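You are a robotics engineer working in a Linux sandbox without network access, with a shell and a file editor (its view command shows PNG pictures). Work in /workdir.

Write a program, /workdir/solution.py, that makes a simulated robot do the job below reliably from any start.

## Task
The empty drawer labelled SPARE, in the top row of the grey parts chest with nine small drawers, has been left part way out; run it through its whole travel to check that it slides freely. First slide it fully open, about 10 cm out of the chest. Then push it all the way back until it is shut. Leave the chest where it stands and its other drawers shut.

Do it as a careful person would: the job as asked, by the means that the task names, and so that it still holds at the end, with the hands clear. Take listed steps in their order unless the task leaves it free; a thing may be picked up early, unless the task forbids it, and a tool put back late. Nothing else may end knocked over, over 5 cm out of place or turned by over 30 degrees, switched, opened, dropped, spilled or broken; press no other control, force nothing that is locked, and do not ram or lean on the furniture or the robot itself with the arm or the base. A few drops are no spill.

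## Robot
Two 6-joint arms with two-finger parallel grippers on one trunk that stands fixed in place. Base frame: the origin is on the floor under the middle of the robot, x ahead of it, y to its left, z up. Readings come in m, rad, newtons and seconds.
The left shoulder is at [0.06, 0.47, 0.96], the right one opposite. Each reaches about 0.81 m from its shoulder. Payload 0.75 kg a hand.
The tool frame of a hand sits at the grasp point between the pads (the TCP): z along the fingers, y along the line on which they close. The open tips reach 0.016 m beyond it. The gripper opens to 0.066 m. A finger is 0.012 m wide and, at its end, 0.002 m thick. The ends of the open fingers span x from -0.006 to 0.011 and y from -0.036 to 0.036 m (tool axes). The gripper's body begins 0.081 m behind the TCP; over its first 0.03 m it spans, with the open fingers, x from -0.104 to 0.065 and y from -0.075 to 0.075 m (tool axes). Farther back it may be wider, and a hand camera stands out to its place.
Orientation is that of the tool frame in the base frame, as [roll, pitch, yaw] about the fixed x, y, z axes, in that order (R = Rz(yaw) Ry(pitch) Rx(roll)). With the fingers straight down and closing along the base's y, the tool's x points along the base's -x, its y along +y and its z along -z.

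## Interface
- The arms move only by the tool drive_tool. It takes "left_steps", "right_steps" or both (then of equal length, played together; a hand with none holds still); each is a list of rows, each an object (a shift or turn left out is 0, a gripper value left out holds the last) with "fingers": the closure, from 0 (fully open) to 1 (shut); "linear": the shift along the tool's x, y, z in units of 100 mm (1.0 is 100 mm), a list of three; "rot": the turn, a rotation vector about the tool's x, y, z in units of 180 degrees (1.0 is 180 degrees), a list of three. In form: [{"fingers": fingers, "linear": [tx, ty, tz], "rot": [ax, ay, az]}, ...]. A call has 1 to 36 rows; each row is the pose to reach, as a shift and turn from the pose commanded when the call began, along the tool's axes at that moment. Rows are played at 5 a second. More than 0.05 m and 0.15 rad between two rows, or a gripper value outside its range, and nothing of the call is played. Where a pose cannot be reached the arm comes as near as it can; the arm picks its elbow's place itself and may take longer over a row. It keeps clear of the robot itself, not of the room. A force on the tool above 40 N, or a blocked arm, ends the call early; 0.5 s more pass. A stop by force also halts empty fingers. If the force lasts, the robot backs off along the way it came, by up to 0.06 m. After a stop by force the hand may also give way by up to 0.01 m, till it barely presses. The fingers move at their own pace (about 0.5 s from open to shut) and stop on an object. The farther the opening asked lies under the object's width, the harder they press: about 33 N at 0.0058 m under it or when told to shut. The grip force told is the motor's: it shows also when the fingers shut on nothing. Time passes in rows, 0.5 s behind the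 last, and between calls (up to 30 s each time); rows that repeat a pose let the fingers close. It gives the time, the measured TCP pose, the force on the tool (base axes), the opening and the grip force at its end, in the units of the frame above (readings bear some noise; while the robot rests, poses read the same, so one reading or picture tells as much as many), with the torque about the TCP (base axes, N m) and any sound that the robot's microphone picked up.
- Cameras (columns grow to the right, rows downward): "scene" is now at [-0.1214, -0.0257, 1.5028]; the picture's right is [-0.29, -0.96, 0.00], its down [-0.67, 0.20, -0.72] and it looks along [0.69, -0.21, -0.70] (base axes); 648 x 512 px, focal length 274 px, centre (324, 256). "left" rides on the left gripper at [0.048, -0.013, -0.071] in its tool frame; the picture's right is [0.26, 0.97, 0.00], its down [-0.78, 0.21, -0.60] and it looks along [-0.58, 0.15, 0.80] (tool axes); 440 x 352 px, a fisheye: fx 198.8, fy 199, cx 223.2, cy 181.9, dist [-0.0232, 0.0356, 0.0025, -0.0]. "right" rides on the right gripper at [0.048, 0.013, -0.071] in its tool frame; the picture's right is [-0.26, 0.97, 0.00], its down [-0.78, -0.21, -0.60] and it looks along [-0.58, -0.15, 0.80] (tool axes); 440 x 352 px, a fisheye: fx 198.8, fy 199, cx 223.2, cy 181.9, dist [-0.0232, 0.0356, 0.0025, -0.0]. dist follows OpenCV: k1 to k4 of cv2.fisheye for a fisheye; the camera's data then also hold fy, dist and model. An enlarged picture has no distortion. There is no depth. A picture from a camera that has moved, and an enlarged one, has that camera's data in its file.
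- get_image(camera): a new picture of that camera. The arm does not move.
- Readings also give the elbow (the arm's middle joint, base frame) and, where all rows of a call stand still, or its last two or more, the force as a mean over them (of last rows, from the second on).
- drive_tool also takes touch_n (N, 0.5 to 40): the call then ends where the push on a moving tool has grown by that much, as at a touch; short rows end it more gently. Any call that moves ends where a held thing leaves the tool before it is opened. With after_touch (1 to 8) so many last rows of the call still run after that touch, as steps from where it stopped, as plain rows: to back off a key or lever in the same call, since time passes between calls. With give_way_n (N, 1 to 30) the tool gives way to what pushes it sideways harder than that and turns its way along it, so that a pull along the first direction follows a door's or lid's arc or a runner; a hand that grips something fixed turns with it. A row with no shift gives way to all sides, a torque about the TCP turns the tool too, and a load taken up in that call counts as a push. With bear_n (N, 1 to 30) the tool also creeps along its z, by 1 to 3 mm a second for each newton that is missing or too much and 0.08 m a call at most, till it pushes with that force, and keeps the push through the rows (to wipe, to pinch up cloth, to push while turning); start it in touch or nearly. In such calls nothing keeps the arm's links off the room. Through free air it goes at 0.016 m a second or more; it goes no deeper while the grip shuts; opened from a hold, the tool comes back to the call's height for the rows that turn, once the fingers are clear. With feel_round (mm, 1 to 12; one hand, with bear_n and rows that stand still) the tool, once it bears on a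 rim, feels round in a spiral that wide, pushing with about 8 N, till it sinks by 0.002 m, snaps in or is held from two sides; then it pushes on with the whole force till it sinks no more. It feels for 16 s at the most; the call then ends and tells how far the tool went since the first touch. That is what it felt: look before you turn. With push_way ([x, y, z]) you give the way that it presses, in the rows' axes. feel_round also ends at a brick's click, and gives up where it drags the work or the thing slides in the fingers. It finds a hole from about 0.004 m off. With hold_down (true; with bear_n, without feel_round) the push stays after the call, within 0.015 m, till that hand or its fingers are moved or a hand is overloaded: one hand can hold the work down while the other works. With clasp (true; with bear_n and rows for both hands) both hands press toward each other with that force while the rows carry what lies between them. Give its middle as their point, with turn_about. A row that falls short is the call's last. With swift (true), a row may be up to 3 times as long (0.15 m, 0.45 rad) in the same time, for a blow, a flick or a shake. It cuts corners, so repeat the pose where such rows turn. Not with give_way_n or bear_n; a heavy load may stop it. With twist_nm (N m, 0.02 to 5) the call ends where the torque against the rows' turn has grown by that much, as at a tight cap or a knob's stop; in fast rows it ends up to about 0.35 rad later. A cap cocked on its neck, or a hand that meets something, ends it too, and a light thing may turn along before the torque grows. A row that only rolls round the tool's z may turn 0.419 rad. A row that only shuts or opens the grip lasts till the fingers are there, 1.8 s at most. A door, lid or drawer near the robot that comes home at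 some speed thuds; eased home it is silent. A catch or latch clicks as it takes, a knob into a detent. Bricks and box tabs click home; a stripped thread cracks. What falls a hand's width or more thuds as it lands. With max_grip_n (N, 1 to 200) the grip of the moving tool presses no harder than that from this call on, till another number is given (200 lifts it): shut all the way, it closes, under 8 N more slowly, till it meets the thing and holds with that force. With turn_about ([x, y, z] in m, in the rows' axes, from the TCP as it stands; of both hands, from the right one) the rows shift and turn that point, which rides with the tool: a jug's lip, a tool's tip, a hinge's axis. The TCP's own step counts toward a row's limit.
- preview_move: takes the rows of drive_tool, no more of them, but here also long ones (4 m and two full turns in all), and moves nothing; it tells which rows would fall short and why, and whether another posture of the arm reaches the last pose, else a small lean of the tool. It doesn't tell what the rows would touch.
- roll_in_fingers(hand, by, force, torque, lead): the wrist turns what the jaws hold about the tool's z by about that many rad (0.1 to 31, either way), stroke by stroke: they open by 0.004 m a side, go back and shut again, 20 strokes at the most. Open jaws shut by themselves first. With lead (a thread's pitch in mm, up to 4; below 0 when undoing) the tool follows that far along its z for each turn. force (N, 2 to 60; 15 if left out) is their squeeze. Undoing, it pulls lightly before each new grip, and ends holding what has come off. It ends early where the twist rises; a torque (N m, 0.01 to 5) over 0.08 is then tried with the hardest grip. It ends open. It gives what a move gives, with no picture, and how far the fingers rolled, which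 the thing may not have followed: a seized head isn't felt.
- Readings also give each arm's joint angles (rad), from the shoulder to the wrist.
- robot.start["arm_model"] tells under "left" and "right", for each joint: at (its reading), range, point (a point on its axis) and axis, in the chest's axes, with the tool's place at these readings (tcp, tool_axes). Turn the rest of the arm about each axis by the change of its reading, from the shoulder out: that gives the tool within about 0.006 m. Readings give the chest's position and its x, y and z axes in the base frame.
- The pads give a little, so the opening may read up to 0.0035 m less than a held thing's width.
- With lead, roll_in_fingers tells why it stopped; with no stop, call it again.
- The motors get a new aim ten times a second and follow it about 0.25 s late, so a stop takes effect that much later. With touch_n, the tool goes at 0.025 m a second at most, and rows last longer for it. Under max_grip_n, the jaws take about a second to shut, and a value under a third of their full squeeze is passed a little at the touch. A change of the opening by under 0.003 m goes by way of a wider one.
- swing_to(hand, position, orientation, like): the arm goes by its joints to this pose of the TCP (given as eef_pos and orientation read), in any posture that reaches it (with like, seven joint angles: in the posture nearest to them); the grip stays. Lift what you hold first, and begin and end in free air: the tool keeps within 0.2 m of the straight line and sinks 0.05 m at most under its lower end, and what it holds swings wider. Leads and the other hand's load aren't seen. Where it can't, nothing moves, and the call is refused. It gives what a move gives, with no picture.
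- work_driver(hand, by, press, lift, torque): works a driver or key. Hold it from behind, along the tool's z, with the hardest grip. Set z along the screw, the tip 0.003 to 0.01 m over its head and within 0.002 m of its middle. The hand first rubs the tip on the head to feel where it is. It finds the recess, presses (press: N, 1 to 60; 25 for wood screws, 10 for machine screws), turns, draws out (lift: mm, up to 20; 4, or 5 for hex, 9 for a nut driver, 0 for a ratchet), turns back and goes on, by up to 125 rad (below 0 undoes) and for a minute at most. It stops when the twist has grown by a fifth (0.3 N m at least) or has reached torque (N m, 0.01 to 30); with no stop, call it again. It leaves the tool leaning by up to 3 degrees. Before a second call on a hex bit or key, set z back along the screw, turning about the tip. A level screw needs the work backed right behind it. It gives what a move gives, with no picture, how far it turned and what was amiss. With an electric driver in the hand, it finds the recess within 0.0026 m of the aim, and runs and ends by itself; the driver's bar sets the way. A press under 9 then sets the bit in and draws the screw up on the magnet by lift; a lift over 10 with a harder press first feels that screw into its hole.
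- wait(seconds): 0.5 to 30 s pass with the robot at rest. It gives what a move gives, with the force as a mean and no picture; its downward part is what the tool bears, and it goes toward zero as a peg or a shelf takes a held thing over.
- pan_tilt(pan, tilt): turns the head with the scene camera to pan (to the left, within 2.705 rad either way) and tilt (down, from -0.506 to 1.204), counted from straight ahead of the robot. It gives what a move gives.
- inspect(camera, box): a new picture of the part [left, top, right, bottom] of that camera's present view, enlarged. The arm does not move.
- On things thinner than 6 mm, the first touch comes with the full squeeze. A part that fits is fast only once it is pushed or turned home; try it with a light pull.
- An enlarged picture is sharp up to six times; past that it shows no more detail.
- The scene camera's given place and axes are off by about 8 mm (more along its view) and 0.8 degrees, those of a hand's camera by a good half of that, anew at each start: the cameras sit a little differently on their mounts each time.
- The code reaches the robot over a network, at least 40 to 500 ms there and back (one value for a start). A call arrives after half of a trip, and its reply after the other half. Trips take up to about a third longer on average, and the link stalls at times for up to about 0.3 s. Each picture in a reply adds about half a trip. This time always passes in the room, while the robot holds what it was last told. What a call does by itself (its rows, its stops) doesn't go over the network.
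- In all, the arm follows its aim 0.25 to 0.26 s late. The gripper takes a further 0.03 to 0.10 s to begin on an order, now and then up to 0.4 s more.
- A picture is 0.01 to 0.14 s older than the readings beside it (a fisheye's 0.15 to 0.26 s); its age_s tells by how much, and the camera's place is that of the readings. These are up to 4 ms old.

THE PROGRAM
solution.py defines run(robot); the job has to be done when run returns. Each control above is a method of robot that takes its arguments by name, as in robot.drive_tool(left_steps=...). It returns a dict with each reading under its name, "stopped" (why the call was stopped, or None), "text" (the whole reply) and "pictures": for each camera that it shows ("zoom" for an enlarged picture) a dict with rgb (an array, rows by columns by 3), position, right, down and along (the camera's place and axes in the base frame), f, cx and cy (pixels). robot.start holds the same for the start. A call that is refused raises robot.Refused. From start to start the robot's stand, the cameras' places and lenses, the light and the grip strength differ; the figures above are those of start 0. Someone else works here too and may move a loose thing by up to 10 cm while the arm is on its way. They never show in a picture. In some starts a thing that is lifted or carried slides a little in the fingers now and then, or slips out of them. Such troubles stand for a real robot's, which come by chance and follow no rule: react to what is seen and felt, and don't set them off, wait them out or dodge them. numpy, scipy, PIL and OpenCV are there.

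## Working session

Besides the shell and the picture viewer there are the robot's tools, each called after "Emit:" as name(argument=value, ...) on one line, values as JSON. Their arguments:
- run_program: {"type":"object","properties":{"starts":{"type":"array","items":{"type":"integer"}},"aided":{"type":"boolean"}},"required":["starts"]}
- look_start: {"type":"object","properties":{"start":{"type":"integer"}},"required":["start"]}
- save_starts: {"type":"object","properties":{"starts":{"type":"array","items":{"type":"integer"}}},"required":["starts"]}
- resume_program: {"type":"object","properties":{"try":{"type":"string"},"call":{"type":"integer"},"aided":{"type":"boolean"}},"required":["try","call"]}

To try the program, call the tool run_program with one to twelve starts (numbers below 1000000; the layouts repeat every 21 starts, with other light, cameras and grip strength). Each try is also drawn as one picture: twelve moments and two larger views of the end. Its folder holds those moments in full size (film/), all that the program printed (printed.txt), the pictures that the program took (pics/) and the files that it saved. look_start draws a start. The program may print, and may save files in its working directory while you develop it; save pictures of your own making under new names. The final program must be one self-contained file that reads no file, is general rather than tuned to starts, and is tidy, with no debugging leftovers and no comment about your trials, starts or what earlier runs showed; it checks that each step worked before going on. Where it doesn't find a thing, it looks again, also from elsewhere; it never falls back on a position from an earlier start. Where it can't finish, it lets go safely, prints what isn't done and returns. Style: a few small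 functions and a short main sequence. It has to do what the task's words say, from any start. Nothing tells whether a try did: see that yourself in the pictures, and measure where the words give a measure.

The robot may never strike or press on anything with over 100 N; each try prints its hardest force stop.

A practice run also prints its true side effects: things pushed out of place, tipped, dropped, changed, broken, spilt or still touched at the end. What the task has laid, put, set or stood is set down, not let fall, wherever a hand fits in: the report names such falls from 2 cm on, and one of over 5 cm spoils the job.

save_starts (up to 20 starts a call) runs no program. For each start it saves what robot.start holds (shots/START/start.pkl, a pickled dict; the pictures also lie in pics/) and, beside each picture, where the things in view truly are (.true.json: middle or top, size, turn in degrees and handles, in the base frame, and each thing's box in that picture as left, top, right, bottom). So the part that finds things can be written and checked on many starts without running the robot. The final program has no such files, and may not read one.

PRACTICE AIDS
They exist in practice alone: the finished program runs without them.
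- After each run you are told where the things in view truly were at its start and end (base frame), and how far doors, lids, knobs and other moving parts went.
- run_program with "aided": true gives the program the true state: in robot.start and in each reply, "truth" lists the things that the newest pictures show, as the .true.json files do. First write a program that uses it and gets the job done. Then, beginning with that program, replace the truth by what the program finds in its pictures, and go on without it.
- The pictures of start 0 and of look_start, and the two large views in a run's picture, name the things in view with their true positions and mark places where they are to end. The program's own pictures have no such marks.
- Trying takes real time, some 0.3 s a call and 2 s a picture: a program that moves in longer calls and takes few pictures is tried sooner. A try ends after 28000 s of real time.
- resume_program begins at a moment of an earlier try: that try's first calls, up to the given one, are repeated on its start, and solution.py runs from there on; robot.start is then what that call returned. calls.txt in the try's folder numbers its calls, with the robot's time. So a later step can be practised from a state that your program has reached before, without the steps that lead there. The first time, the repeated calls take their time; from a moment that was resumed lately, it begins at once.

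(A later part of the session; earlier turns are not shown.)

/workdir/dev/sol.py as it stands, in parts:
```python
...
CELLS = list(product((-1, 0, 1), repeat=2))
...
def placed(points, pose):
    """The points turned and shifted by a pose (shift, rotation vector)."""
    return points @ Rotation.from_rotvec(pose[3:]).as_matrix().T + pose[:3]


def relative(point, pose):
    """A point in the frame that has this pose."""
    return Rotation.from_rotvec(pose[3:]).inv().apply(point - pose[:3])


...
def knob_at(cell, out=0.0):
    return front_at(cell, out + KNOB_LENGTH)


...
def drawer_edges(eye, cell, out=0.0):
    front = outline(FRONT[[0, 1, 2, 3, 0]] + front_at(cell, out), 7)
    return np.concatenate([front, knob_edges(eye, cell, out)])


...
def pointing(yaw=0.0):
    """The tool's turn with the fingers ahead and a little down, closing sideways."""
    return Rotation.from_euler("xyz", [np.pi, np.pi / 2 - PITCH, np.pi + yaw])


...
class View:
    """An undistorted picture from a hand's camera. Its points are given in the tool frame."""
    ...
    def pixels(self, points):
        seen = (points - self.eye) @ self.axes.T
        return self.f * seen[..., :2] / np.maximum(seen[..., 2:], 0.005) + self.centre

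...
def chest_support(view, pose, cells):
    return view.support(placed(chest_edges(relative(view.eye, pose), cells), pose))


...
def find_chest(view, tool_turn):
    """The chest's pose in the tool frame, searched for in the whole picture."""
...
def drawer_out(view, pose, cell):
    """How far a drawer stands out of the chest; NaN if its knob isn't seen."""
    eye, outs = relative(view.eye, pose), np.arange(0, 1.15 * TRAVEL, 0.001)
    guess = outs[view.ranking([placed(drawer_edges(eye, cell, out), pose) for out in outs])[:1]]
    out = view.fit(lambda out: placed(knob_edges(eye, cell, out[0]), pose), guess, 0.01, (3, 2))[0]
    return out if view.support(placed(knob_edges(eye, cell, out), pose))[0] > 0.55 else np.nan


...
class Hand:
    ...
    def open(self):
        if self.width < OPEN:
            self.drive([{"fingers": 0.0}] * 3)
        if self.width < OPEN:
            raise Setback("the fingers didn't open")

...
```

Emit:
run_program(starts=[1000,1001,1002,1003,1004,1005,1006,1007,1008,1009,1010,1011])

```text
start 1000: the program ran to its end; ended at 140 s after 78 calls; force stops 0; side effects: none; picture: runs/011_start1000/film.png
truly, at the start (base frame, m): spare drawer middle [0.59, -0.005, 0.913], slid to 0.035 (shut 0.0, open 0.105); capacitors drawer middle [0.625, 0.185, 0.913], slid to 0.0 (shut 0.0, open 0.105); cells drawer middle [0.625, 0.09, 0.913], slid to 0.0 (shut 0.0, open 0.105); fuses drawer middle [0.625, 0.185, 0.857], slid to 0.0 (shut 0.0, open 0.105); resistors drawer middle [0.625, 0.09, 0.857], slid to 0.0 (shut 0.0, open 0.105); parts chest middle [0.63, 0.09, 0.866], turned -90.0 degrees; diodes drawer middle [0.625, -0.005, 0.857], slid to 0.0 (shut 0.0, open 0.105); screws drawer middle [0.625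, 0.185, 0.801], slid to 0.0 (shut 0.0, open 0.105); nuts drawer middle [0.625, 0.09, 0.801], slid to 0.0 (shut 0.0, open 0.105); sleeves drawer middle [0.625, -0.005, 0.801], slid to -0.0 (shut 0.0, open 0.105)
truly, at the end (base frame, m): spare drawer middle [0.627, -0.007, 0.913], slid to 0.0001 (shut 0.0, open 0.105); cells drawer middle [0.626, 0.089, 0.913], slid to 0.0 (shut 0.0, open 0.105); capacitors drawer middle [0.625, 0.184, 0.913], slid to 0.0 (shut 0.0, open 0.105); resistors drawer middle [0.626, 0.089, 0.857], slid to 0.0 (shut 0.0, open 0.105); fuses drawer middle [0.625, 0.184, 0.857], slid to 0.0 (shut 0.0, open 0.105); parts chest middle [0.631, 0.089, 0.866], turned -89.0 degrees; diodes drawer middle [0.627, -0.007, 0.857], slid to 0.0 (shut 0.0, open 0.105); nuts drawer middle [0.626, 0.089, 0.801], slid to -0.0 (shut 0.0, open 0.105); screws drawer middle [0.625, 0.184, 0.801], slid to 0.0 (shut 0.0, open 0.105); sleeves drawer middle [0.627, -0.007, 0.801], slid to 0.0 (shut 0.0, open 0.105)
truly, parts that move: spare drawer slides from 0 (shut) to 105 (open) mm: 35 at the start, -0 to 105 on the way, 0.1 at the end; capacitors drawer slides from 0 (shut) to 105 (open) mm: 0 at the start, 0 to 0 on the way, 0 at the end; cells drawer slides from 0 (shut) to 105 (open) mm: 0 at the start, 0 to 0 on the way, 0 at the end; fuses drawer slides from 0 (shut) to 105 (open) mm: 0 at the start, 0 to 0 on the way, 0 at the end; resistors drawer slides from 0 (shut) to 105 (open) mm: 0 at the start, 0 to 0 on the way, 0 at the end; diodes drawer slides from 0 (shut) to 105 (open) mm: 0 at the start, 0 to 0 on the way, 0 at the end; screws drawer slides from 0 (shut) to 105 (open) mm: 0 at the start, 0 to 0 on the way, 0 at the end; nuts drawer slides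 from 0 (shut) to 105 (open) mm: 0 at the start, 0 to 0 on the way, -0 at the end
The drawer is at its stop, 104 mm out.
Done: the drawer was slid fully open and is shut again.

start 1001: the program ran to its end; ended at 124 s after 76 calls; force stops 0; side effects: none; picture: runs/011_start1001/film.png
truly, at the start (base frame, m): spare drawer middle [0.59, 0.045, 0.913], slid to 0.035 (shut 0.0, open 0.105); cells drawer middle [0.625, 0.14, 0.913], slid to 0.0 (shut 0.0, open 0.105); capacitors drawer middle [0.625, 0.235, 0.913], slid to 0.0 (shut 0.0, open 0.105); resistors drawer middle [0.625, 0.14, 0.857], slid to 0.0 (shut 0.0, open 0.105); parts chest middle [0.63, 0.14, 0.866], turned -90.0 degrees; fuses drawer middle [0.625, 0.235, 0.857], slid to 0.0 (shut 0.0, open 0.105); diodes drawer middle [0.625, 0.045, 0.857], slid to 0.0 (shut 0.0, open 0.105); nuts drawer middle [0.625, 0.14, 0.801], slid to 0.0 (shut 0.0, open 0.105); screws drawer middle [0.625, 0.235, 0.801], slid to 0.0 (shut 0.0, open 0.105); sleeves drawer middle [0.625, 0.045, 0.801], slid to -0.0 (shut 0.0, open 0.105)
truly, at the end (base frame, m): spare drawer middle [0.625, 0.044, 0.913], slid to -0.0 (shut 0.0, open 0.105); cells drawer middle [0.625, 0.14, 0.913], slid to 0.0 (shut 0.0, open 0.105); resistors drawer middle [0.625, 0.14, 0.857], slid to 0.0 (shut 0.0, open 0.105); capacitors drawer middle [0.625, 0.235, 0.913], slid to 0.0 (shut 0.0, open 0.105); diodes drawer middle [0.625, 0.044, 0.857], slid to 0.0 (shut 0.0, open 0.105); parts chest middle [0.63, 0.14, 0.866], turned -90.0 degrees; fuses drawer middle [0.625, 0.235, 0.857], slid to 0.0 (shut 0.0, open 0.105); nuts drawer middle [0.625, 0.14, 0.801], slid to 0.0 (shut 0.0, open 0.105); sleeves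 drawer middle [0.625, 0.044, 0.801], slid to 0.0 (shut 0.0, open 0.105); screws drawer middle [0.625, 0.235, 0.801], slid to 0.0 (shut 0.0, open 0.105)
truly, parts that move: spare drawer slides from 0 (shut) to 105 (open) mm: 35 at the start, -0 to 105 on the way, -0 at the end; cells drawer slides from 0 (shut) to 105 (open) mm: 0 at the start, 0 to 0 on the way, 0 at the end; capacitors drawer slides from 0 (shut) to 105 (open) mm: 0 at the start, 0 to 0 on the way, 0 at the end; resistors drawer slides from 0 (shut) to 105 (open) mm: 0 at the start, 0 to 0 on the way, 0 at the end; fuses drawer slides from 0 (shut) to 105 (open) mm: 0 at the start, 0 to 0 on the way, 0 at the end; diodes drawer slides from 0 (shut) to 105 (open) mm: 0 at the start, 0 to 0 on the way, 0 at the end; nuts drawer slides from 0 (shut) to 105 (open) mm: 0 at the start, 0 to 0 on the way, 0 at the end; screws drawer slides from 0 (shut) to 105 (open) mm: 0 at the start, 0 to 0 on the way, 0 at the end
The drawer is at its stop, 104 mm out.
Done: the drawer was slid fully open and is shut again.

start 1002: the program ran to its end; ended at 136 s after 88 calls; force stops 0; side effects: none; picture: runs/011_start1002/film.png
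truly, at the start (base frame, m): spare drawer middle [0.59, -0.005, 0.913], slid to 0.035 (shut 0.0, open 0.105); capacitors drawer middle [0.625, 0.185, 0.913], slid to 0.0 (shut 0.0, open 0.105); cells drawer middle [0.625, 0.09, 0.913], slid to 0.0 (shut 0.0, open 0.105); fuses drawer middle [0.625, 0.185, 0.857], slid to 0.0 (shut 0.0, open 0.105); resistors drawer middle [0.625, 0.09, 0.857], slid to 0.0 (shut 0.0, open 0.105); parts chest middle [0.63, 0.09, 0.866], turned -90.0 degrees; diodes drawer middle [0.625, -0.005, 0.857], slid to 0.0 (shut 0.0, open 0.105); screws drawer middle [0.625, 0.185, 0.801], slid to 0.0 (shut 0.0, open 0.105); nuts drawer middle [0.625, 0.09, 0.801], slid to 0.0 (shut 0.0, open 0.105); sleeves drawer middle [0.625, -0.005, 0.801], slid to -0.0 (shut 0.0, open 0.105)
truly, at the end (base frame, m): spare drawer middle [0.625, -0.006, 0.913], slid to -0.0 (shut 0.0, open 0.105); cells drawer middle [0.625, 0.09, 0.913], slid to 0.0 (shut 0.0, open 0.105); capacitors drawer middle [0.625, 0.185, 0.913], slid to 0.0 (shut 0.0, open 0.105); resistors drawer middle [0.625, 0.09, 0.857], slid to 0.0 (shut 0.0, open 0.105); fuses drawer middle [0.625, 0.185, 0.857], slid to 0.0 (shut 0.0, open 0.105); parts chest middle [0.63, 0.09, 0.866], turned -90.0 degrees; diodes drawer middle [0.625, -0.006, 0.857], slid to 0.0 (shut 0.0, open 0.105); nuts drawer middle [0.625, 0.09, 0.801], slid to 0.0 (shut 0.0, open 0.105); screws drawer middle [0.625, 0.185, 0.801], slid to 0.0 (shut 0.0, open 0.105); sleeves drawer middle [0.625, -0.006, 0.801], slid to 0.0 (shut 0.0, open 0.105)
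truly, parts that move: spare drawer slides from 0 (shut) to 105 (open) mm: 35 at the start, -0 to 105 on the way, -0 at the end; capacitors drawer slides from 0 (shut) to 105 (open) mm: 0 at the start, 0 to 0 on the way, 0 at the end; cells drawer slides from 0 (shut) to 105 (open) mm: 0 at the start, 0 to 0 on the way, 0 at the end; fuses drawer slides from 0 (shut) to 105 (open) mm: 0 at the start, 0 to 0 on the way, 0 at the end; resistors drawer slides from 0 (shut) to 105 (open) mm: 0 at the start, 0 to 0 on the way, 0 at the end; diodes drawer slides from 0 (shut) to 105 (open) mm: 0 at the start, 0 to 0 on the way, 0 at the end; screws drawer slides from 0 (shut) to 105 (open) mm: 0 at the start, 0 to 0 on the way, 0 at the end; nuts drawer slides from 0 (shut) to 105 (open) mm: 0 at the start, 0 to 0 on the way, 0 at the end
The drawer is at its stop, 105 mm out.
Done: the drawer was slid fully open and is shut again.

start 1003: the program ran to its end; ended at 108 s after 78 calls; force stops 0; side effects: none; picture: runs/011_start1003/film.png
truly, at the start (base frame, m): spare drawer middle [0.59, 0.045, 0.913], slid to 0.035 (shut 0.0, open 0.105); capacitors drawer middle [0.625, 0.235, 0.913], slid to 0.0 (shut 0.0, open 0.105); cells drawer middle [0.625, 0.14, 0.913], slid to 0.0 (shut 0.0, open 0.105); fuses drawer middle [0.625, 0.235, 0.857], slid to 0.0 (shut 0.0, open 0.105); resistors drawer middle [0.625, 0.14, 0.857], slid to 0.0 (shut 0.0, open 0.105); parts chest middle [0.63, 0.14, 0.866], turned -90.0 degrees; screws drawer middle [0.625, 0.235, 0.801], slid to 0.0 (shut 0.0, open 0.105); nuts drawer middle [0.625, 0.14, 0.801], slid to 0.0 (shut 0.0, open 0.105); diodes drawer middle [0.625, 0.045, 0.857], slid to 0.0 (shut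 0.0, open 0.105); sleeves drawer middle [0.625, 0.045, 0.801], slid to -0.0 (shut 0.0, open 0.105); right bench drawer middle [0.631, 0.175, 0.666], slid to 0.0 (shut 0.0, open 0.3)
truly, at the end (base frame, m): spare drawer middle [0.625, 0.044, 0.913], slid to -0.0 (shut 0.0, open 0.105); cells drawer middle [0.625, 0.139, 0.913], slid to 0.0 (shut 0.0, open 0.105); resistors drawer middle [0.625, 0.139, 0.857], slid to 0.0 (shut 0.0, open 0.105); diodes drawer middle [0.625, 0.044, 0.857], slid to 0.0 (shut 0.0, open 0.105); capacitors drawer middle [0.625, 0.234, 0.913], slid to 0.0 (shut 0.0, open 0.105); parts chest middle [0.63, 0.139, 0.866], turned -90.0 degrees; fuses drawer middle [0.625, 0.234, 0.857], slid to 0.0 (shut 0.0, open 0.105); nuts drawer middle [0.625, 0.139, 0.801], slid to 0.0 (shut 0.0, open 0.105); sleeves drawer middle [0.625, 0.044, 0.801], slid to 0.0 (shut 0.0, open 0.105); screws drawer middle [0.625, 0.234, 0.801], slid to 0.0 (shut 0.0, open 0.105)
truly, parts that move: spare drawer slides from 0 (shut) to 105 (open) mm: 35 at the start, -0 to 105 on the way, -0 at the end; capacitors drawer slides from 0 (shut) to 105 (open) mm: 0 at the start, 0 to 0 on the way, 0 at the end; cells drawer slides from 0 (shut) to 105 (open) mm: 0 at the start, 0 to 0 on the way, 0 at the end; fuses drawer slides from 0 (shut) to 105 (open) mm: 0 at the start, 0 to 0 on the way, 0 at the end; resistors drawer slides from 0 (shut) to 105 (open) mm: 0 at the start, 0 to 0 on the way, 0 at the end; screws drawer slides from 0 (shut) to 105 (open) mm: 0 at the start, 0 to 0 on the way, 0 at the end; nuts drawer slides from 0 (shut) to 105 (open) mm: 0 at the start, 0 to 0 on the way, 0 at the end; diodes drawer slides from 0 (shut) to 105 (open) mm: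 0 at the start, 0 to 0 on the way, 0 at the end
The drawer is at its stop, 105 mm out.
Done: the drawer was slid fully open and is shut again.

start 1004: the program ran to its end; ended at 122 s after 74 calls; force stops 0; side effects: none; picture: runs/011_start1004/film.png
truly, at the start (base frame, m): spare drawer middle [0.59, -0.005, 0.913], slid to 0.035 (shut 0.0, open 0.105); capacitors drawer middle [0.625, 0.185, 0.913], slid to 0.0 (shut 0.0, open 0.105); cells drawer middle [0.625, 0.09, 0.913], slid to 0.0 (shut 0.0, open 0.105); fuses drawer middle [0.625, 0.185, 0.857], slid to 0.0 (shut 0.0, open 0.105); resistors drawer middle [0.625, 0.09, 0.857], slid to 0.0 (shut 0.0, open 0.105); parts chest middle [0.63, 0.09, 0.866], turned -90.0 degrees; diodes drawer middle [0.625, -0.005, 0.857], slid to 0.0 (shut 0.0, open 0.105); screws drawer middle [0.625, 0.185, 0.801], slid to 0.0 (shut 0.0, open 0.105); nuts drawer middle [0.625, 0.09, 0.801], slid to 0.0 (shut 0.0, open 0.105); sleeves drawer middle [0.625, -0.005, 0.801], slid to -0.0 (shut 0.0, open 0.105)
truly, at the end (base frame, m): spare drawer middle [0.625, -0.006, 0.913], slid to -0.0 (shut 0.0, open 0.105); cells drawer middle [0.625, 0.089, 0.913], slid to 0.0 (shut 0.0, open 0.105); capacitors drawer middle [0.625, 0.185, 0.913], slid to 0.0002 (shut 0.0, open 0.105); resistors drawer middle [0.625, 0.089, 0.857], slid to 0.0 (shut 0.0, open 0.105); fuses drawer middle [0.625, 0.185, 0.857], slid to 0.0 (shut 0.0, open 0.105); parts chest middle [0.63, 0.089, 0.866], turned -90.0 degrees; diodes drawer middle [0.625, -0.006, 0.857], slid to 0.0 (shut 0.0, open 0.105); nuts drawer middle [0.625, 0.089, 0.801], slid to 0.0 (shut 0.0, open 0.105); screws drawer middle [0.625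, 0.185, 0.801], slid to 0.0 (shut 0.0, open 0.105); sleeves drawer middle [0.625, -0.006, 0.801], slid to 0.0 (shut 0.0, open 0.105)
truly, parts that move: spare drawer slides from 0 (shut) to 105 (open) mm: 35 at the start, -0 to 105 on the way, -0 at the end; capacitors drawer slides from 0 (shut) to 105 (open) mm: 0 at the start, 0 to 0.2 on the way, 0.2 at the end; cells drawer slides from 0 (shut) to 105 (open) mm: 0 at the start, 0 to 0 on the way, 0 at the end; fuses drawer slides from 0 (shut) to 105 (open) mm: 0 at the start, 0 to 0 on the way, 0 at the end; resistors drawer slides from 0 (shut) to 105 (open) mm: 0 at the start, 0 to 0 on the way, 0 at the end; diodes drawer slides from 0 (shut) to 105 (open) mm: 0 at the start, 0 to 0 on the way, 0 at the end; screws drawer slides from 0 (shut) to 105 (open) mm: 0 at the start, 0 to 0 on the way, 0 at the end; nuts drawer slides from 0 (shut) to 105 (open) mm: 0 at the start, 0 to 0 on the way, 0 at the end
The drawer is at its stop, 104 mm out.
Done: the drawer was slid fully open and is shut again.

start 1005: the program ran to its end; ended at 112 s after 76 calls; force stops 0; side effects: none; picture: runs/011_start1005/film.png
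truly, at the start (base frame, m): spare drawer middle [0.59, 0.045, 0.913], slid to 0.035 (shut 0.0, open 0.105); cells drawer middle [0.625, 0.14, 0.913], slid to 0.0 (shut 0.0, open 0.105); capacitors drawer middle [0.625, 0.235, 0.913], slid to 0.0 (shut 0.0, open 0.105); resistors drawer middle [0.625, 0.14, 0.857], slid to 0.0 (shut 0.0, open 0.105); diodes drawer middle [0.625, 0.045, 0.857], slid to 0.0 (shut 0.0, open 0.105); parts chest middle [0.63, 0.14, 0.866], turned -90.0 degrees; fuses drawer middle [0.625, 0.235, 0.857], slid to 0.0 (shut 0.0, open 0.105); nuts drawer middle [0.625, 0.14, 0.801], slid to 0.0 (shut 0.0, open 0.105); sleeves drawer middle [0.625, 0.045, 0.801], slid to -0.0 (shut 0.0, open 0.105); screws drawer middle [0.625, 0.235, 0.801], slid to 0.0 (shut 0.0, open 0.105)
truly, at the end (base frame, m): spare drawer middle [0.624, 0.044, 0.913], slid to -0.0 (shut 0.0, open 0.105); cells drawer middle [0.624, 0.14, 0.913], slid to 0.0 (shut 0.0, open 0.105); resistors drawer middle [0.624, 0.14, 0.857], slid to 0.0 (shut 0.0, open 0.105); diodes drawer middle [0.624, 0.044, 0.857], slid to 0.0 (shut 0.0, open 0.105); capacitors drawer middle [0.625, 0.235, 0.913], slid to 0.0 (shut 0.0, open 0.105); parts chest middle [0.629, 0.14, 0.866], turned -90.0 degrees; fuses drawer middle [0.625, 0.235, 0.857], slid to 0.0 (shut 0.0, open 0.105); nuts drawer middle [0.624, 0.14, 0.801], slid to 0.0 (shut 0.0, open 0.105); sleeves drawer middle [0.624, 0.044, 0.801], slid to 0.0 (shut 0.0, open 0.105); screws drawer middle [0.625, 0.235, 0.801], slid to 0.0 (shut 0.0, open 0.105)
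truly, parts that move: spare drawer slides from 0 (shut) to 105 (open) mm: 35 at the start, -0 to 105 on the way, -0 at the end; cells drawer slides from 0 (shut) to 105 (open) mm: 0 at the start, 0 to 0 on the way, 0 at the end; capacitors drawer slides from 0 (shut) to 105 (open) mm: 0 at the start, 0 to 0 on the way, 0 at the end; resistors drawer slides from 0 (shut) to 105 (open) mm: 0 at the start, 0 to 0 on the way, 0 at the end; diodes drawer slides from 0 (shut) to 105 (open) mm: 0 at the start, 0 to 0 on the way, 0 at the end; fuses drawer slides from 0 (shut) to 105 (open) mm: 0 at the start, 0 to 0 on the way, 0 at the end; nuts drawer slides from 0 (shut) to 105 (open) mm: 0 at the start, 0 to 0 on the way, 0 at the end; sleeves drawer slides from 0 (shut) to 105 (open) mm: -0 at the start, -0 to -0 on the way, 0 at the end
The drawer is at its stop, 103 mm out.
Done: the drawer was slid fully open and is shut again.

start 1006: the program ran to its end; ended at 105 s after 78 calls; force stops 0; side effects: none; picture: runs/011_start1006/film.png
truly, at the start (base frame, m): spare drawer middle [0.59, -0.005, 0.913], slid to 0.035 (shut 0.0, open 0.105); cells drawer middle [0.625, 0.09, 0.913], slid to 0.0 (shut 0.0, open 0.105); capacitors drawer middle [0.625, 0.185, 0.913], slid to 0.0 (shut 0.0, open 0.105); resistors drawer middle [0.625, 0.09, 0.857], slid to 0.0 (shut 0.0, open 0.105); fuses drawer middle [0.625, 0.185, 0.857], slid to 0.0 (shut 0.0, open 0.105); parts chest middle [0.63, 0.09, 0.866], turned -90.0 degrees; diodes drawer middle [0.625, -0.005, 0.857], slid to 0.0 (shut 0.0, open 0.105); nuts drawer middle [0.625, 0.09, 0.801], slid to 0.0 (shut 0.0, open 0.105)
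truly, at the end (base frame, m): spare drawer middle [0.625, -0.006, 0.913], slid to -0.0 (shut 0.0, open 0.105); cells drawer middle [0.625, 0.09, 0.913], slid to 0.0 (shut 0.0, open 0.105); capacitors drawer middle [0.625, 0.185, 0.913], slid to 0.0 (shut 0.0, open 0.105); resistors drawer middle [0.625, 0.09, 0.857], slid to 0.0 (shut 0.0, open 0.105); fuses drawer middle [0.625, 0.185, 0.857], slid to 0.0 (shut 0.0, open 0.105); parts chest middle [0.63, 0.09, 0.866], turned -90.0 degrees; diodes drawer middle [0.625, -0.006, 0.857], slid to 0.0 (shut 0.0, open 0.105); nuts drawer middle [0.625, 0.09, 0.801], slid to 0.0 (shut 0.0, open 0.105); screws drawer middle [0.625, 0.185, 0.801], slid to 0.0 (shut 0.0, open 0.105); sleeves drawer middle [0.625, -0.006, 0.801], slid to 0.0 (shut 0.0, open 0.105)
truly, parts that move: spare drawer slides from 0 (shut) to 105 (open) mm: 35 at the start, -0 to 105 on the way, -0 at the end; cells drawer slides from 0 (shut) to 105 (open) mm: 0 at the start, 0 to 0 on the way, 0 at the end; capacitors drawer slides from 0 (shut) to 105 (open) mm: 0 at the start, 0 to 0 on the way, 0 at the end; resistors drawer slides from 0 (shut) to 105 (open) mm: 0 at the start, 0 to 0 on the way, 0 at the end; fuses drawer slides from 0 (shut) to 105 (open) mm: 0 at the start, 0 to 0 on the way, 0 at the end; diodes drawer slides from 0 (shut) to 105 (open) mm: 0 at the start, 0 to 0 on the way, 0 at the end; nuts drawer slides from 0 (shut) to 105 (open) mm: 0 at the start, 0 to 0 on the way, 0 at the end; screws drawer slides from 0 (shut) to 105 (open) mm: 0 at the start, 0 to 0 on the way, 0 at the end
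The drawer is at its stop, 104 mm out.
Done: the drawer was slid fully open and is shut again.

start 1007: the program ran to its end; ended at 134 s after 78 calls; force stops 0; side effects: none; picture: runs/011_start1007/film.png
truly, at the start (base frame, m): spare drawer middle [0.59, -0.005, 0.913], slid to 0.035 (shut 0.0, open 0.105); diodes drawer middle [0.625, -0.005, 0.857], slid to 0.0 (shut 0.0, open 0.105); cells drawer middle [0.625, 0.09, 0.913], slid to 0.0 (shut 0.0, open 0.105); sleeves drawer middle [0.625, -0.005, 0.801], slid to -0.0 (shut 0.0, open 0.105); resistors drawer middle [0.625, 0.09, 0.857], slid to 0.0 (shut 0.0, open 0.105); capacitors drawer middle [0.625, 0.185, 0.913], slid to 0.0 (shut 0.0, open 0.105); parts chest middle [0.63, 0.09, 0.866], turned -90.0 degrees; nuts drawer middle [0.625, 0.09, 0.801], slid to 0.0 (shut 0.0, open 0.105); fuses drawer middle [0.625, 0.185, 0.857], slid to 0.0 (shut 0.0, open 0.105)
truly, at the end (base frame, m): spare drawer middle [0.626, -0.006, 0.913], slid to -0.0 (shut 0.0, open 0.105); cells drawer middle [0.625, 0.089, 0.913], slid to 0.0 (shut 0.0, open 0.105); capacitors drawer middle [0.625, 0.185, 0.913], slid to 0.0 (shut 0.0, open 0.105); resistors drawer middle [0.625, 0.089, 0.857], slid to 0.0 (shut 0.0, open 0.105); fuses drawer middle [0.625, 0.185, 0.857], slid to 0.0 (shut 0.0, open 0.105); parts chest middle [0.63, 0.089, 0.866], turned -90.0 degrees; diodes drawer middle [0.626, -0.006, 0.857], slid to 0.0 (shut 0.0, open 0.105); nuts drawer middle [0.625, 0.089, 0.801], slid to 0.0 (shut 0.0, open 0.105); screws drawer middle [0.625, 0.185, 0.801], slid to 0.0 (shut 0.0, open 0.105); sleeves drawer middle [0.626, -0.006, 0.801], slid to 0.0 (shut 0.0, open 0.105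)
truly, parts that move: spare drawer slides from 0 (shut) to 105 (open) mm: 35 at the start, -0 to 105 on the way, -0 at the end; diodes drawer slides from 0 (shut) to 105 (open) mm: 0 at the start, 0 to 0 on the way, 0 at the end; cells drawer slides from 0 (shut) to 105 (open) mm: 0 at the start, 0 to 0 on the way, 0 at the end; sleeves drawer slides from 0 (shut) to 105 (open) mm: -0 at the start, -0 to -0 on the way, 0 at the end; resistors drawer slides from 0 (shut) to 105 (open) mm: 0 at the start, 0 to 0 on the way, 0 at the end; capacitors drawer slides from 0 (shut) to 105 (open) mm: 0 at the start, 0 to 0 on the way, 0 at the end; nuts drawer slides from 0 (shut) to 105 (open) mm: 0 at the start, 0 to 0 on the way, 0 at the end; fuses drawer slides from 0 (shut) to 105 (open) mm: 0 at the start, 0 to 0 on the way, 0 at the end
The drawer is at its stop, 104 mm out.
Done: the drawer was slid fully open and is shut again.

start 1008: the program ran to its end; ended at 128 s after 78 calls; force stops 0; side effects: none; picture: runs/011_start1008/film.png
truly, at the start (base frame, m): spare drawer middle [0.54, -0.005, 0.913], slid to 0.035 (shut 0.0, open 0.105); capacitors drawer middle [0.575, 0.185, 0.913], slid to 0.0 (shut 0.0, open 0.105); cells drawer middle [0.575, 0.09, 0.913], slid to 0.0 (shut 0.0, open 0.105); fuses drawer middle [0.575, 0.185, 0.857], slid to 0.0 (shut 0.0, open 0.105); resistors drawer middle [0.575, 0.09, 0.857], slid to 0.0 (shut 0.0, open 0.105); parts chest middle [0.58, 0.09, 0.866], turned -90.0 degrees; screws drawer middle [0.575, 0.185, 0.801], slid to 0.0 (shut 0.0, open 0.105); diodes drawer middle [0.575, -0.005, 0.857], slid to 0.0 (shut 0.0, open 0.105); nuts drawer middle [0.575, 0.09, 0.801], slid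 to 0.0 (shut 0.0, open 0.105); sleeves drawer middle [0.575, -0.005, 0.801], slid to -0.0 (shut 0.0, open 0.105); right bench drawer middle [0.581, 0.125, 0.666], slid to 0.0 (shut 0.0, open 0.3)
truly, at the end (base frame, m): spare drawer middle [0.576, -0.007, 0.913], slid to 0.0 (shut 0.0, open 0.105); cells drawer middle [0.576, 0.089, 0.913], slid to 0.0 (shut 0.0, open 0.105); capacitors drawer middle [0.575, 0.184, 0.913], slid to 0.0 (shut 0.0, open 0.105); resistors drawer middle [0.576, 0.089, 0.857], slid to 0.0 (shut 0.0, open 0.105); fuses drawer middle [0.575, 0.184, 0.857], slid to 0.0 (shut 0.0, open 0.105); parts chest middle [0.58, 0.089, 0.866], turned -89.0 degrees; diodes drawer middle [0.576, -0.007, 0.857], slid to 0.0 (shut 0.0, open 0.105); nuts drawer middle [0.576, 0.089, 0.801], slid to 0.0 (shut 0.0, open 0.105); screws drawer middle [0.575, 0.184, 0.801], slid to 0.0 (shut 0.0, open 0.105); sleeves drawer middle [0.576, -0.007, 0.801], slid to 0.0 (shut 0.0, open 0.105)
truly, parts that move: spare drawer slides from 0 (shut) to 105 (open) mm: 35 at the start, 0 to 105 on the way, 0 at the end; capacitors drawer slides from 0 (shut) to 105 (open) mm: 0 at the start, 0 to 0 on the way, 0 at the end; cells drawer slides from 0 (shut) to 105 (open) mm: 0 at the start, 0 to 0 on the way, 0 at the end; fuses drawer slides from 0 (shut) to 105 (open) mm: 0 at the start, 0 to 0 on the way, 0 at the end; resistors drawer slides from 0 (shut) to 105 (open) mm: 0 at the start, 0 to 0 on the way, 0 at the end; screws drawer slides from 0 (shut) to 105 (open) mm: 0 at the start, 0 to 0 on the way, 0 at the end; diodes drawer slides from 0 (shut) to 105 (open) mm: 0 at the start, 0 to 0 on the way, 0 at the end; nuts drawer slides from 0 (shut) to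 105 (open) mm: 0 at the start, 0 to 0 on the way, 0 at the end
The drawer is at its stop, 104 mm out.
Done: the drawer was slid fully open and is shut again.

start 1009: the program ran to its end; ended at 124 s after 78 calls; force stops 0; side effects: none; picture: runs/011_start1009/film.png
truly, at the start (base frame, m): spare drawer middle [0.59, 0.045, 0.913], slid to 0.035 (shut 0.0, open 0.105); cells drawer middle [0.625, 0.14, 0.913], slid to 0.0 (shut 0.0, open 0.105); capacitors drawer middle [0.625, 0.235, 0.913], slid to 0.0 (shut 0.0, open 0.105); resistors drawer middle [0.625, 0.14, 0.857], slid to 0.0 (shut 0.0, open 0.105); diodes drawer middle [0.625, 0.045, 0.857], slid to 0.0 (shut 0.0, open 0.105); parts chest middle [0.63, 0.14, 0.866], turned -90.0 degrees; fuses drawer middle [0.625, 0.235, 0.857], slid to 0.0 (shut 0.0, open 0.105); nuts drawer middle [0.625, 0.14, 0.801], slid to 0.0 (shut 0.0, open 0.105); sleeves drawer middle [0.625, 0.045, 0.801], slid to -0.0 (shut 0.0, open 0.105); screws drawer middle [0.625, 0.235, 0.801], slid to 0.0 (shut 0.0, open 0.105)
truly, at the end (base frame, m): spare drawer middle [0.623, 0.045, 0.913], slid to -0.0 (shut 0.0, open 0.105); cells drawer middle [0.624, 0.14, 0.913], slid to 0.0 (shut 0.0, open 0.105); resistors drawer middle [0.624, 0.14, 0.857], slid to 0.0 (shut 0.0, open 0.105); diodes drawer middle [0.623, 0.045, 0.857], slid to 0.0 (shut 0.0, open 0.105); capacitors drawer middle [0.625, 0.235, 0.913], slid to 0.0 (shut 0.0, open 0.105); parts chest middle [0.629, 0.14, 0.866], turned -91.0 degrees; fuses drawer middle [0.625, 0.235, 0.857], slid to 0.0 (shut 0.0, open 0.105); nuts drawer middle [0.624, 0.14, 0.801], slid to 0.0 (shut 0.0, open 0.105); sleeves drawer middle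 [0.623, 0.045, 0.801], slid to 0.0 (shut 0.0, open 0.105); screws drawer middle [0.625, 0.235, 0.801], slid to 0.0 (shut 0.0, open 0.105)
truly, parts that move: spare drawer slides from 0 (shut) to 105 (open) mm: 35 at the start, -0 to 105 on the way, -0 at the end; cells drawer slides from 0 (shut) to 105 (open) mm: 0 at the start, 0 to 0 on the way, 0 at the end; capacitors drawer slides from 0 (shut) to 105 (open) mm: 0 at the start, 0 to 0 on the way, 0 at the end; resistors drawer slides from 0 (shut) to 105 (open) mm: 0 at the start, 0 to 0 on the way, 0 at the end; diodes drawer slides from 0 (shut) to 105 (open) mm: 0 at the start, 0 to 0 on the way, 0 at the end; fuses drawer slides from 0 (shut) to 105 (open) mm: 0 at the start, 0 to 0 on the way, 0 at the end; nuts drawer slides from 0 (shut) to 105 (open) mm: 0 at the start, 0 to 0 on the way, 0 at the end; sleeves drawer slides from 0 (shut) to 105 (open) mm: -0 at the start, -0 to -0 on the way, 0 at the end
The drawer is at its stop, 105 mm out.
Done: the drawer was slid fully open and is shut again.

start 1010: the program ran to its end; ended at 124 s after 74 calls; force stops 0; side effects: none; picture: runs/011_start1010/film.png
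truly, at the start (base frame, m): spare drawer middle [0.59, -0.005, 0.913], slid to 0.035 (shut 0.0, open 0.105); capacitors drawer middle [0.625, 0.185, 0.913], slid to 0.0 (shut 0.0, open 0.105); cells drawer middle [0.625, 0.09, 0.913], slid to 0.0 (shut 0.0, open 0.105); fuses drawer middle [0.625, 0.185, 0.857], slid to 0.0 (shut 0.0, open 0.105); resistors drawer middle [0.625, 0.09, 0.857], slid to 0.0 (shut 0.0, open 0.105); parts chest middle [0.63, 0.09, 0.866], turned -90.0 degrees; screws drawer middle [0.625, 0.185, 0.801], slid to 0.0 (shut 0.0, open 0.105); nuts drawer middle [0.625, 0.09, 0.801], slid to 0.0 (shut 0.0, open 0.105); diodes drawer middle [0.625, -0.005, 0.857], slid to 0.0 (shut 0.0, open 0.105); sleeves drawer middle [0.625, -0.005, 0.801], slid to -0.0 (shut 0.0, open 0.105); right bench drawer middle [0.631, 0.125, 0.666], slid to 0.0 (shut 0.0, open 0.3)
truly, at the end (base frame, m): spare drawer middle [0.626, -0.006, 0.913], slid to -0.0 (shut 0.0, open 0.105); cells drawer middle [0.626, 0.089, 0.913], slid to 0.0 (shut 0.0, open 0.105); capacitors drawer middle [0.625, 0.185, 0.913], slid to 0.0 (shut 0.0, open 0.105); resistors drawer middle [0.626, 0.089, 0.857], slid to 0.0 (shut 0.0, open 0.105); parts chest middle [0.631, 0.089, 0.866], turned -90.0 degrees; fuses drawer middle [0.625, 0.185, 0.857], slid to 0.0 (shut 0.0, open 0.105); diodes drawer middle [0.626, -0.006, 0.857], slid to 0.0 (shut 0.0, open 0.105); nuts drawer middle [0.626, 0.089, 0.801], slid to 0.0 (shut 0.0, open 0.105); screws drawer middle [0.625, 0.185, 0.801], slid to 0.0 (shut 0.0, open 0.105); sleeves drawer middle [0.626, -0.006, 0.801], slid to 0.0 (shut 0.0, open 0.105)
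truly, parts that move: spare drawer slides from 0 (shut) to 105 (open) mm: 35 at the start, -0 to 105 on the way, -0 at the end; capacitors drawer slides from 0 (shut) to 105 (open) mm: 0 at the start, 0 to 0 on the way, 0 at the end; cells drawer slides from 0 (shut) to 105 (open) mm: 0 at the start, 0 to 0 on the way, 0 at the end; fuses drawer slides from 0 (shut) to 105 (open) mm: 0 at the start, 0 to 0 on the way, 0 at the end; resistors drawer slides from 0 (shut) to 105 (open) mm: 0 at the start, 0 to 0 on the way, 0 at the end; screws drawer slides from 0 (shut) to 105 (open) mm: 0 at the start, 0 to 0 on the way, 0 at the end; nuts drawer slides from 0 (shut) to 105 (open) mm: 0 at the start, 0 to 0 on the way, 0 at the end; diodes drawer slides from 0 (shut) to 105 (open) mm: 0 at the start, 0 to 0 on the way, 0 at the end
The drawer is at its stop, 105 mm out.
Done: the drawer was slid fully open and is shut again.

start 1011: the program ran to its end; ended at 218 s after 112 calls; force stops 0; side effects: none; picture: runs/011_start1011/film.png
truly, at the start (base frame, m): spare drawer middle [0.54, -0.005, 0.913], slid to 0.035 (shut 0.0, open 0.105); cells drawer middle [0.575, 0.09, 0.913], slid to 0.0 (shut 0.0, open 0.105); capacitors drawer middle [0.575, 0.185, 0.913], slid to 0.0 (shut 0.0, open 0.105); resistors drawer middle [0.575, 0.09, 0.857], slid to 0.0 (shut 0.0, open 0.105); parts chest middle [0.58, 0.09, 0.866], turned -90.0 degrees; fuses drawer middle [0.575, 0.185, 0.857], slid to 0.0 (shut 0.0, open 0.105); diodes drawer middle [0.575, -0.005, 0.857], slid to 0.0 (shut 0.0, open 0.105); nuts drawer middle [0.575, 0.09, 0.801], slid to 0.0 (shut 0.0, open 0.105); screws drawer middle [0.575, 0.185, 0.801], slid to 0.0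 (shut 0.0, open 0.105); sleeves drawer middle [0.575, -0.005, 0.801], slid to -0.0 (shut 0.0, open 0.105)
truly, at the end (base frame, m): spare drawer middle [0.577, -0.008, 0.913], slid to -0.0 (shut 0.0, open 0.105); cells drawer middle [0.576, 0.088, 0.913], slid to 0.0 (shut 0.0, open 0.105); capacitors drawer middle [0.574, 0.183, 0.913], slid to 0.0001 (shut 0.0, open 0.105); resistors drawer middle [0.576, 0.088, 0.857], slid to 0.0 (shut 0.0, open 0.105); fuses drawer middle [0.574, 0.183, 0.857], slid to 0.0 (shut 0.0, open 0.105); parts chest middle [0.581, 0.088, 0.866], turned -89.0 degrees; diodes drawer middle [0.577, -0.008, 0.857], slid to 0.0 (shut 0.0, open 0.105); nuts drawer middle [0.576, 0.088, 0.801], slid to 0.0 (shut 0.0, open 0.105); screws drawer middle [0.574, 0.183, 0.801], slid to 0.0 (shut 0.0, open 0.105); sleeves drawer middle [0.577, -0.008, 0.801], slid to 0.0 (shut 0.0, open 0.105)
truly, parts that move: spare drawer slides from 0 (shut) to 105 (open) mm: 35 at the start, -0 to 105 on the way, -0 at the end; cells drawer slides from 0 (shut) to 105 (open) mm: 0 at the start, 0 to 0 on the way, 0 at the end; capacitors drawer slides from 0 (shut) to 105 (open) mm: 0 at the start, 0 to 0.1 on the way, 0.1 at the end; resistors drawer slides from 0 (shut) to 105 (open) mm: 0 at the start, 0 to 0 on the way, 0 at the end; fuses drawer slides from 0 (shut) to 105 (open) mm: 0 at the start, 0 to 0 on the way, 0 at the end; diodes drawer slides from 0 (shut) to 105 (open) mm: 0 at the start, 0 to 0 on the way, 0 at the end; nuts drawer slides from 0 (shut) to 105 (open) mm: 0 at the start, 0 to 0 on the way, 0 at the end; screws drawer slides from 0 (shut) to 105 (open) mm: 0 at the start, 0 to 0 on the way, 0 at the end
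The drawer is at its stop, 103 mm out.
Done: the drawer was slid fully open and is shut again.
```

```bash
cd /workdir && cut -c1-110 runs/011_start1011/calls.txt | awk '{printf "%s\n",$0}' | sed -n '1,4p;70,116p'; ls runs/011_start1011/pics | head -5; ls runs/011_start1011/pics | wc -l
```

```text
1 2.9 s drive_tool
2 6.5 s drive_tool
3 6.8 s inspect
4 17.0 s drive_tool
70 120.5 s inspect
71 123.2 s drive_tool
72 123.5 s inspect
73 130.4 s drive_tool
74 130.7 s inspect
75 133.2 s drive_tool
76 134.9 s drive_tool
77 137.1 s drive_tool
78 138.2 s drive_tool
79 141.0 s drive_tool
80 141.3 s inspect
81 149.3 s drive_tool
82 149.6 s inspect
83 152.8 s drive_tool
84 153.1 s inspect
85 156.7 s drive_tool
86 157.0 s inspect
87 161.7 s drive_tool
88 161.9 s inspect
89 167.3 s drive_tool
90 167.5 s inspect
91 174.1 s drive_tool
92 174.3 s inspect
93 179.1 s drive_tool
94 179.3 s inspect
95 183.3 s drive_tool
96 183.6 s inspect
97 189.7 s drive_tool
98 189.9 s inspect
99 195.7 s drive_tool
100 195.9 s inspect
101 199.0 s drive_tool
102 199.3 s inspect
103 202.6 s drive_tool
104 202.9 s inspect
105 206.3 s drive_tool
106 206.6 s inspect
107 209.5 s drive_tool
108 211.3 s drive_tool
109 213.3 s drive_tool
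110 214.5 s drive_tool
111 217.2 s drive_tool
112 217.5 s inspect
000_left.json
000_left.png
000_right.json
000_right.png
000_scene.json
108
```

```bash
cd /workdir && ls runs/011_start1011/pics | tr '\n' ' ' | cut -c1-900; echo; ls runs/011_start1011/pics | grep zoom.json | sed -n 1p | xargs -I{} cat runs/011_start1011/pics/{}; echo; sed -n '1,12p' runs/011_start1011/calls.txt | cut -c1-300
```

```text
000_left.json 000_left.png 000_right.json 000_right.png 000_scene.json 000_scene.png 004_zoom.json 004_zoom.png 007_zoom.json 007_zoom.png 009_zoom.json 009_zoom.png 012_zoom.json 012_zoom.png 014_zoom.json 014_zoom.png 017_zoom.json 017_zoom.png 019_zoom.json 019_zoom.png 022_zoom.json 022_zoom.png 024_zoom.json 024_zoom.png 027_zoom.json 027_zoom.png 030_zoom.json 030_zoom.png 032_zoom.json 032_zoom.png 035_zoom.json 035_zoom.png 037_zoom.json 037_zoom.png 040_zoom.json 040_zoom.png 042_zoom.json 042_zoom.png 045_zoom.json 045_zoom.png 047_zoom.json 047_zoom.png 050_zoom.json 050_zoom.png 052_zoom.json 052_zoom.png 054_zoom.json 054_zoom.png 057_zoom.json 057_zoom.png 059_zoom.json 059_zoom.png 062_zoom.json 062_zoom.png 064_zoom.json 064_zoom.png 068_zoom.json 068_zoom.png 070_zoom.json 070_zoom.png 073_zoom.json 073_zoom.png 075_zoom.json 075_zoom.png 078_zoom.json 078_zoom.png 080_z

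{"position": [0.1867, 0.0866, 0.9954], "right": [-0.0842, 0.9632, -0.2552], "down": [-0.2977, 0.2202, 0.929], "along": [0.951, 0.1542, 0.2681], "f": 219.0, "cx": 221.6, "cy": 320.9, "age_s": 0.226}
1 2.9 s drive_tool
2 6.5 s drive_tool
3 6.8 s inspect
4 17.0 s drive_tool
5 17.3 s inspect
6 20.3 s drive_tool
7 20.6 s inspect
8 23.6 s drive_tool
9 23.8 s inspect
10 27.0 s drive_tool
11 27.3 s inspect
12 30.2 s drive_tool
```

```bash
cd /workdir && python3 - <<'E'
import glob,json,sys,numpy as np
sys.path.insert(0,'dev')
from sol import *
import sol
from PIL import Image
fs=sorted(glob.glob('runs/011_start1011/pics/*_zoom.json'))
ims=[]
for i,f in enumerate(fs):
    j=json.load(open(f))
    if i==0 or 31<=i<=37 or i>=45: print(i,f[-13:],j['position'])
    if j['position'][0]<0.2:
        j['rgb']=np.array(Image.open(f[:-4]+'png').convert('RGB'))
        for k in ('position','right','down','along'): j[k]=np.array(j[k])
        turn=pointing(); v=View(j,j['position'],turn)
        pose=find_chest(v,turn)
        print('  survey',[round(drawer_out(v,pose,c)*1e3,1) for c in CELLS],[round(chest_support(v,pose,[c])[0],2) for c in CELLS])
        rgb=cv2.resize(j['rgb'],None,fx=3,fy=3,interpolation=cv2.INTER_CUBIC).copy()
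        o=drawer_out(v,pose,(-1,1))
        for x in v.pixels(placed(drawer_edges(relative(v.eye,pose),(-1,1),o),pose)[:,0]): cv2.circle(rgb,(int((x[0]+.5)*3),int((x[1]+.5)*3)),1,(255,0,0),-1)
        c=(v.pixels(placed(knob_at((-1,1)),pose))*3).astype(int)
        ims.append(rgb[max(0,c[1]-250):c[1]+150,c[0]-150:c[0]+350][::-1,::-1])
h=min(i.shape[0] for i in ims)
Image.fromarray(np.hstack([i[:h] for i in ims])).save('dev/o.png')
E
```

```text
0 004_zoom.json [0.1867, 0.0866, 0.9954]
  survey [nan, np.float64(0.1), np.float64(35.5), np.float64(-1.1), np.float64(-0.0), np.float64(0.4), np.float64(-1.4), np.float64(-0.3), np.float64(-0.6)] [np.float64(0.74), np.float64(0.81), np.float64(0.19), np.float64(0.86), np.float64(1.0), np.float64(1.0), np.float64(0.9), np.float64(1.0), np.float64(0.95)]
31 082_zoom.json [0.3862, -0.0238, 0.9012]
32 085_zoom.json [0.3879, -0.0238, 0.9013]
33 088_zoom.json [0.3904, -0.0238, 0.9013]
34 090_zoom.json [0.3917, -0.0236, 0.9012]
35 093_zoom.json [0.3937, -0.0238, 0.9013]
36 100_zoom.json [0.188, 0.0858, 0.9843]
  survey [np.float64(-0.3), np.float64(-0.0), np.float64(4.9), np.float64(-0.4), np.float64(0.0), np.float64(-0.1), np.float64(-1.0), np.float64(-0.3), np.float64(-0.5)] [np.float64(0.88), np.float64(1.0), np.float64(0.55), np.float64(0.86), np.float64(0.98), np.float64(1.0), np.float64(0.88), np.float64(1.0), np.float64(0.98)]
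37 103_zoom.json [0.2756, -0.0226, 0.9106]
45 122_zoom.json [0.3963, -0.0251, 0.904]
46 125_zoom.json [0.3972, -0.0251, 0.9038]
47 127_zoom.json [0.4, -0.0252, 0.9035]
48 129_zoom.json [0.4014, -0.0258, 0.9036]
49 132_zoom.json [0.4023, -0.0264, 0.9037]
50 139_zoom.json [0.1885, 0.0873, 0.9829]
  survey [nan, np.float64(0.2), np.float64(0.4), nan, np.float64(-0.1), np.float64(0.8), np.float64(-0.6), np.float64(-0.2), np.float64(-0.2)] [np.float64(0.81), np.float64(1.0), np.float64(1.0), np.float64(0.83), np.float64(0.98), np.float64(0.98), np.float64(0.88), np.float64(1.0), np.float64(0.98)]
```

View /workdir/dev/o.png

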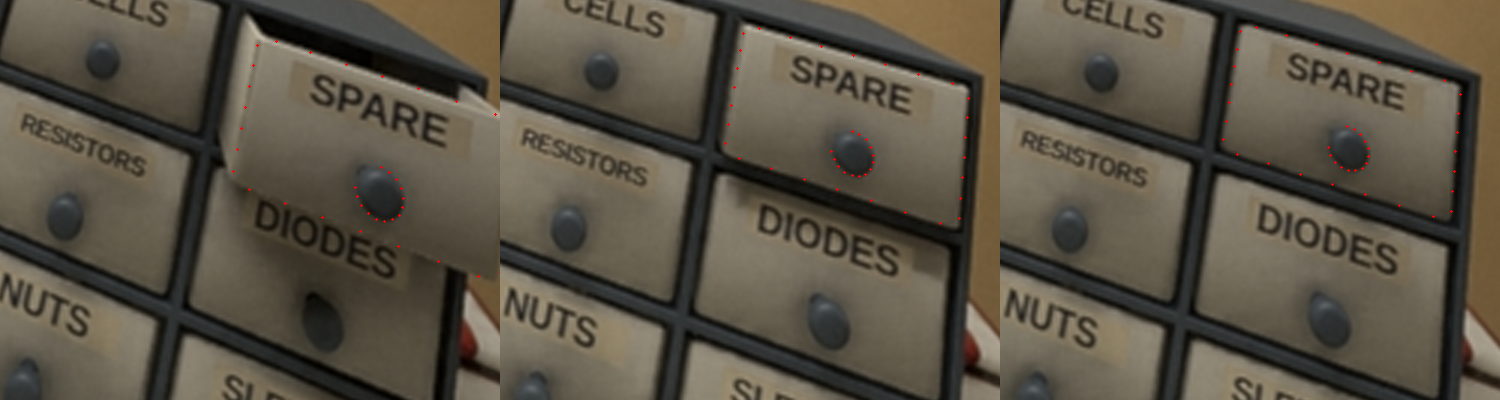

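```bash
cd /workdir && cp dev/sol.py dev/sol_v2.py && cat dev/sol.py dev/dbg.py > solution.py
```

```text
(no output)
```

Emit:
run_program(starts=[1011], aided=true)

```text
start 1011: the program ran to its end; ended at 151 s after 78 calls; force stops 0; side effects: none; picture: runs/012_start1011/film.png
truly, at the start (base frame, m): spare drawer middle [0.54, -0.005, 0.913], slid to 0.035 (shut 0.0, open 0.105); cells drawer middle [0.575, 0.09, 0.913], slid to 0.0 (shut 0.0, open 0.105); capacitors drawer middle [0.575, 0.185, 0.913], slid to 0.0 (shut 0.0, open 0.105); resistors drawer middle [0.575, 0.09, 0.857], slid to 0.0 (shut 0.0, open 0.105); parts chest middle [0.58, 0.09, 0.866], turned -90.0 degrees; fuses drawer middle [0.575, 0.185, 0.857], slid to 0.0 (shut 0.0, open 0.105); diodes drawer middle [0.575, -0.005, 0.857], slid to 0.0 (shut 0.0, open 0.105); nuts drawer middle [0.575, 0.09, 0.801], slid to 0.0 (shut 0.0, open 0.105); screws drawer middle [0.575, 0.185, 0.801], slid to 0.0 (shut 0.0, open 0.105); sleeves drawer middle [0.575, -0.005, 0.801], slid to -0.0 (shut 0.0, open 0.105)
truly, at the end (base frame, m): spare drawer middle [0.576, -0.007, 0.913], slid to -0.0 (shut 0.0, open 0.105); cells drawer middle [0.575, 0.089, 0.913], slid to 0.0 (shut 0.0, open 0.105); capacitors drawer middle [0.575, 0.184, 0.913], slid to 0.0 (shut 0.0, open 0.105); resistors drawer middle [0.575, 0.089, 0.857], slid to 0.0 (shut 0.0, open 0.105); fuses drawer middle [0.575, 0.184, 0.857], slid to 0.0 (shut 0.0, open 0.105); parts chest middle [0.58, 0.089, 0.866], turned -89.0 degrees; diodes drawer middle [0.576, -0.007, 0.857], slid to 0.0 (shut 0.0, open 0.105); nuts drawer middle [0.575, 0.089, 0.801], slid to 0.0 (shut 0.0, open 0.105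); screws drawer middle [0.575, 0.184, 0.801], slid to 0.0 (shut 0.0, open 0.105); sleeves drawer middle [0.576, -0.007, 0.801], slid to 0.0 (shut 0.0, open 0.105)
truly, parts that move: spare drawer slides from 0 (shut) to 105 (open) mm: 35 at the start, -0 to 105 on the way, -0 at the end; cells drawer slides from 0 (shut) to 105 (open) mm: 0 at the start, 0 to 0 on the way, 0 at the end; capacitors drawer slides from 0 (shut) to 105 (open) mm: 0 at the start, 0 to 0 on the way, 0 at the end; resistors drawer slides from 0 (shut) to 105 (open) mm: 0 at the start, 0 to 0 on the way, 0 at the end; fuses drawer slides from 0 (shut) to 105 (open) mm: 0 at the start, 0 to 0 on the way, 0 at the end; diodes drawer slides from 0 (shut) to 105 (open) mm: 0 at the start, 0 to 0 on the way, 0 at the end; nuts drawer slides from 0 (shut) to 105 (open) mm: 0 at the start, 0 to 0 on the way, 0 at the end; screws drawer slides from 0 (shut) to 105 (open) mm: 0 at the start, 0 to 0 on the way, 0 at the end
The drawer is at its stop, 102 mm out.
Done: the drawer was slid fully open and is shut again.
```

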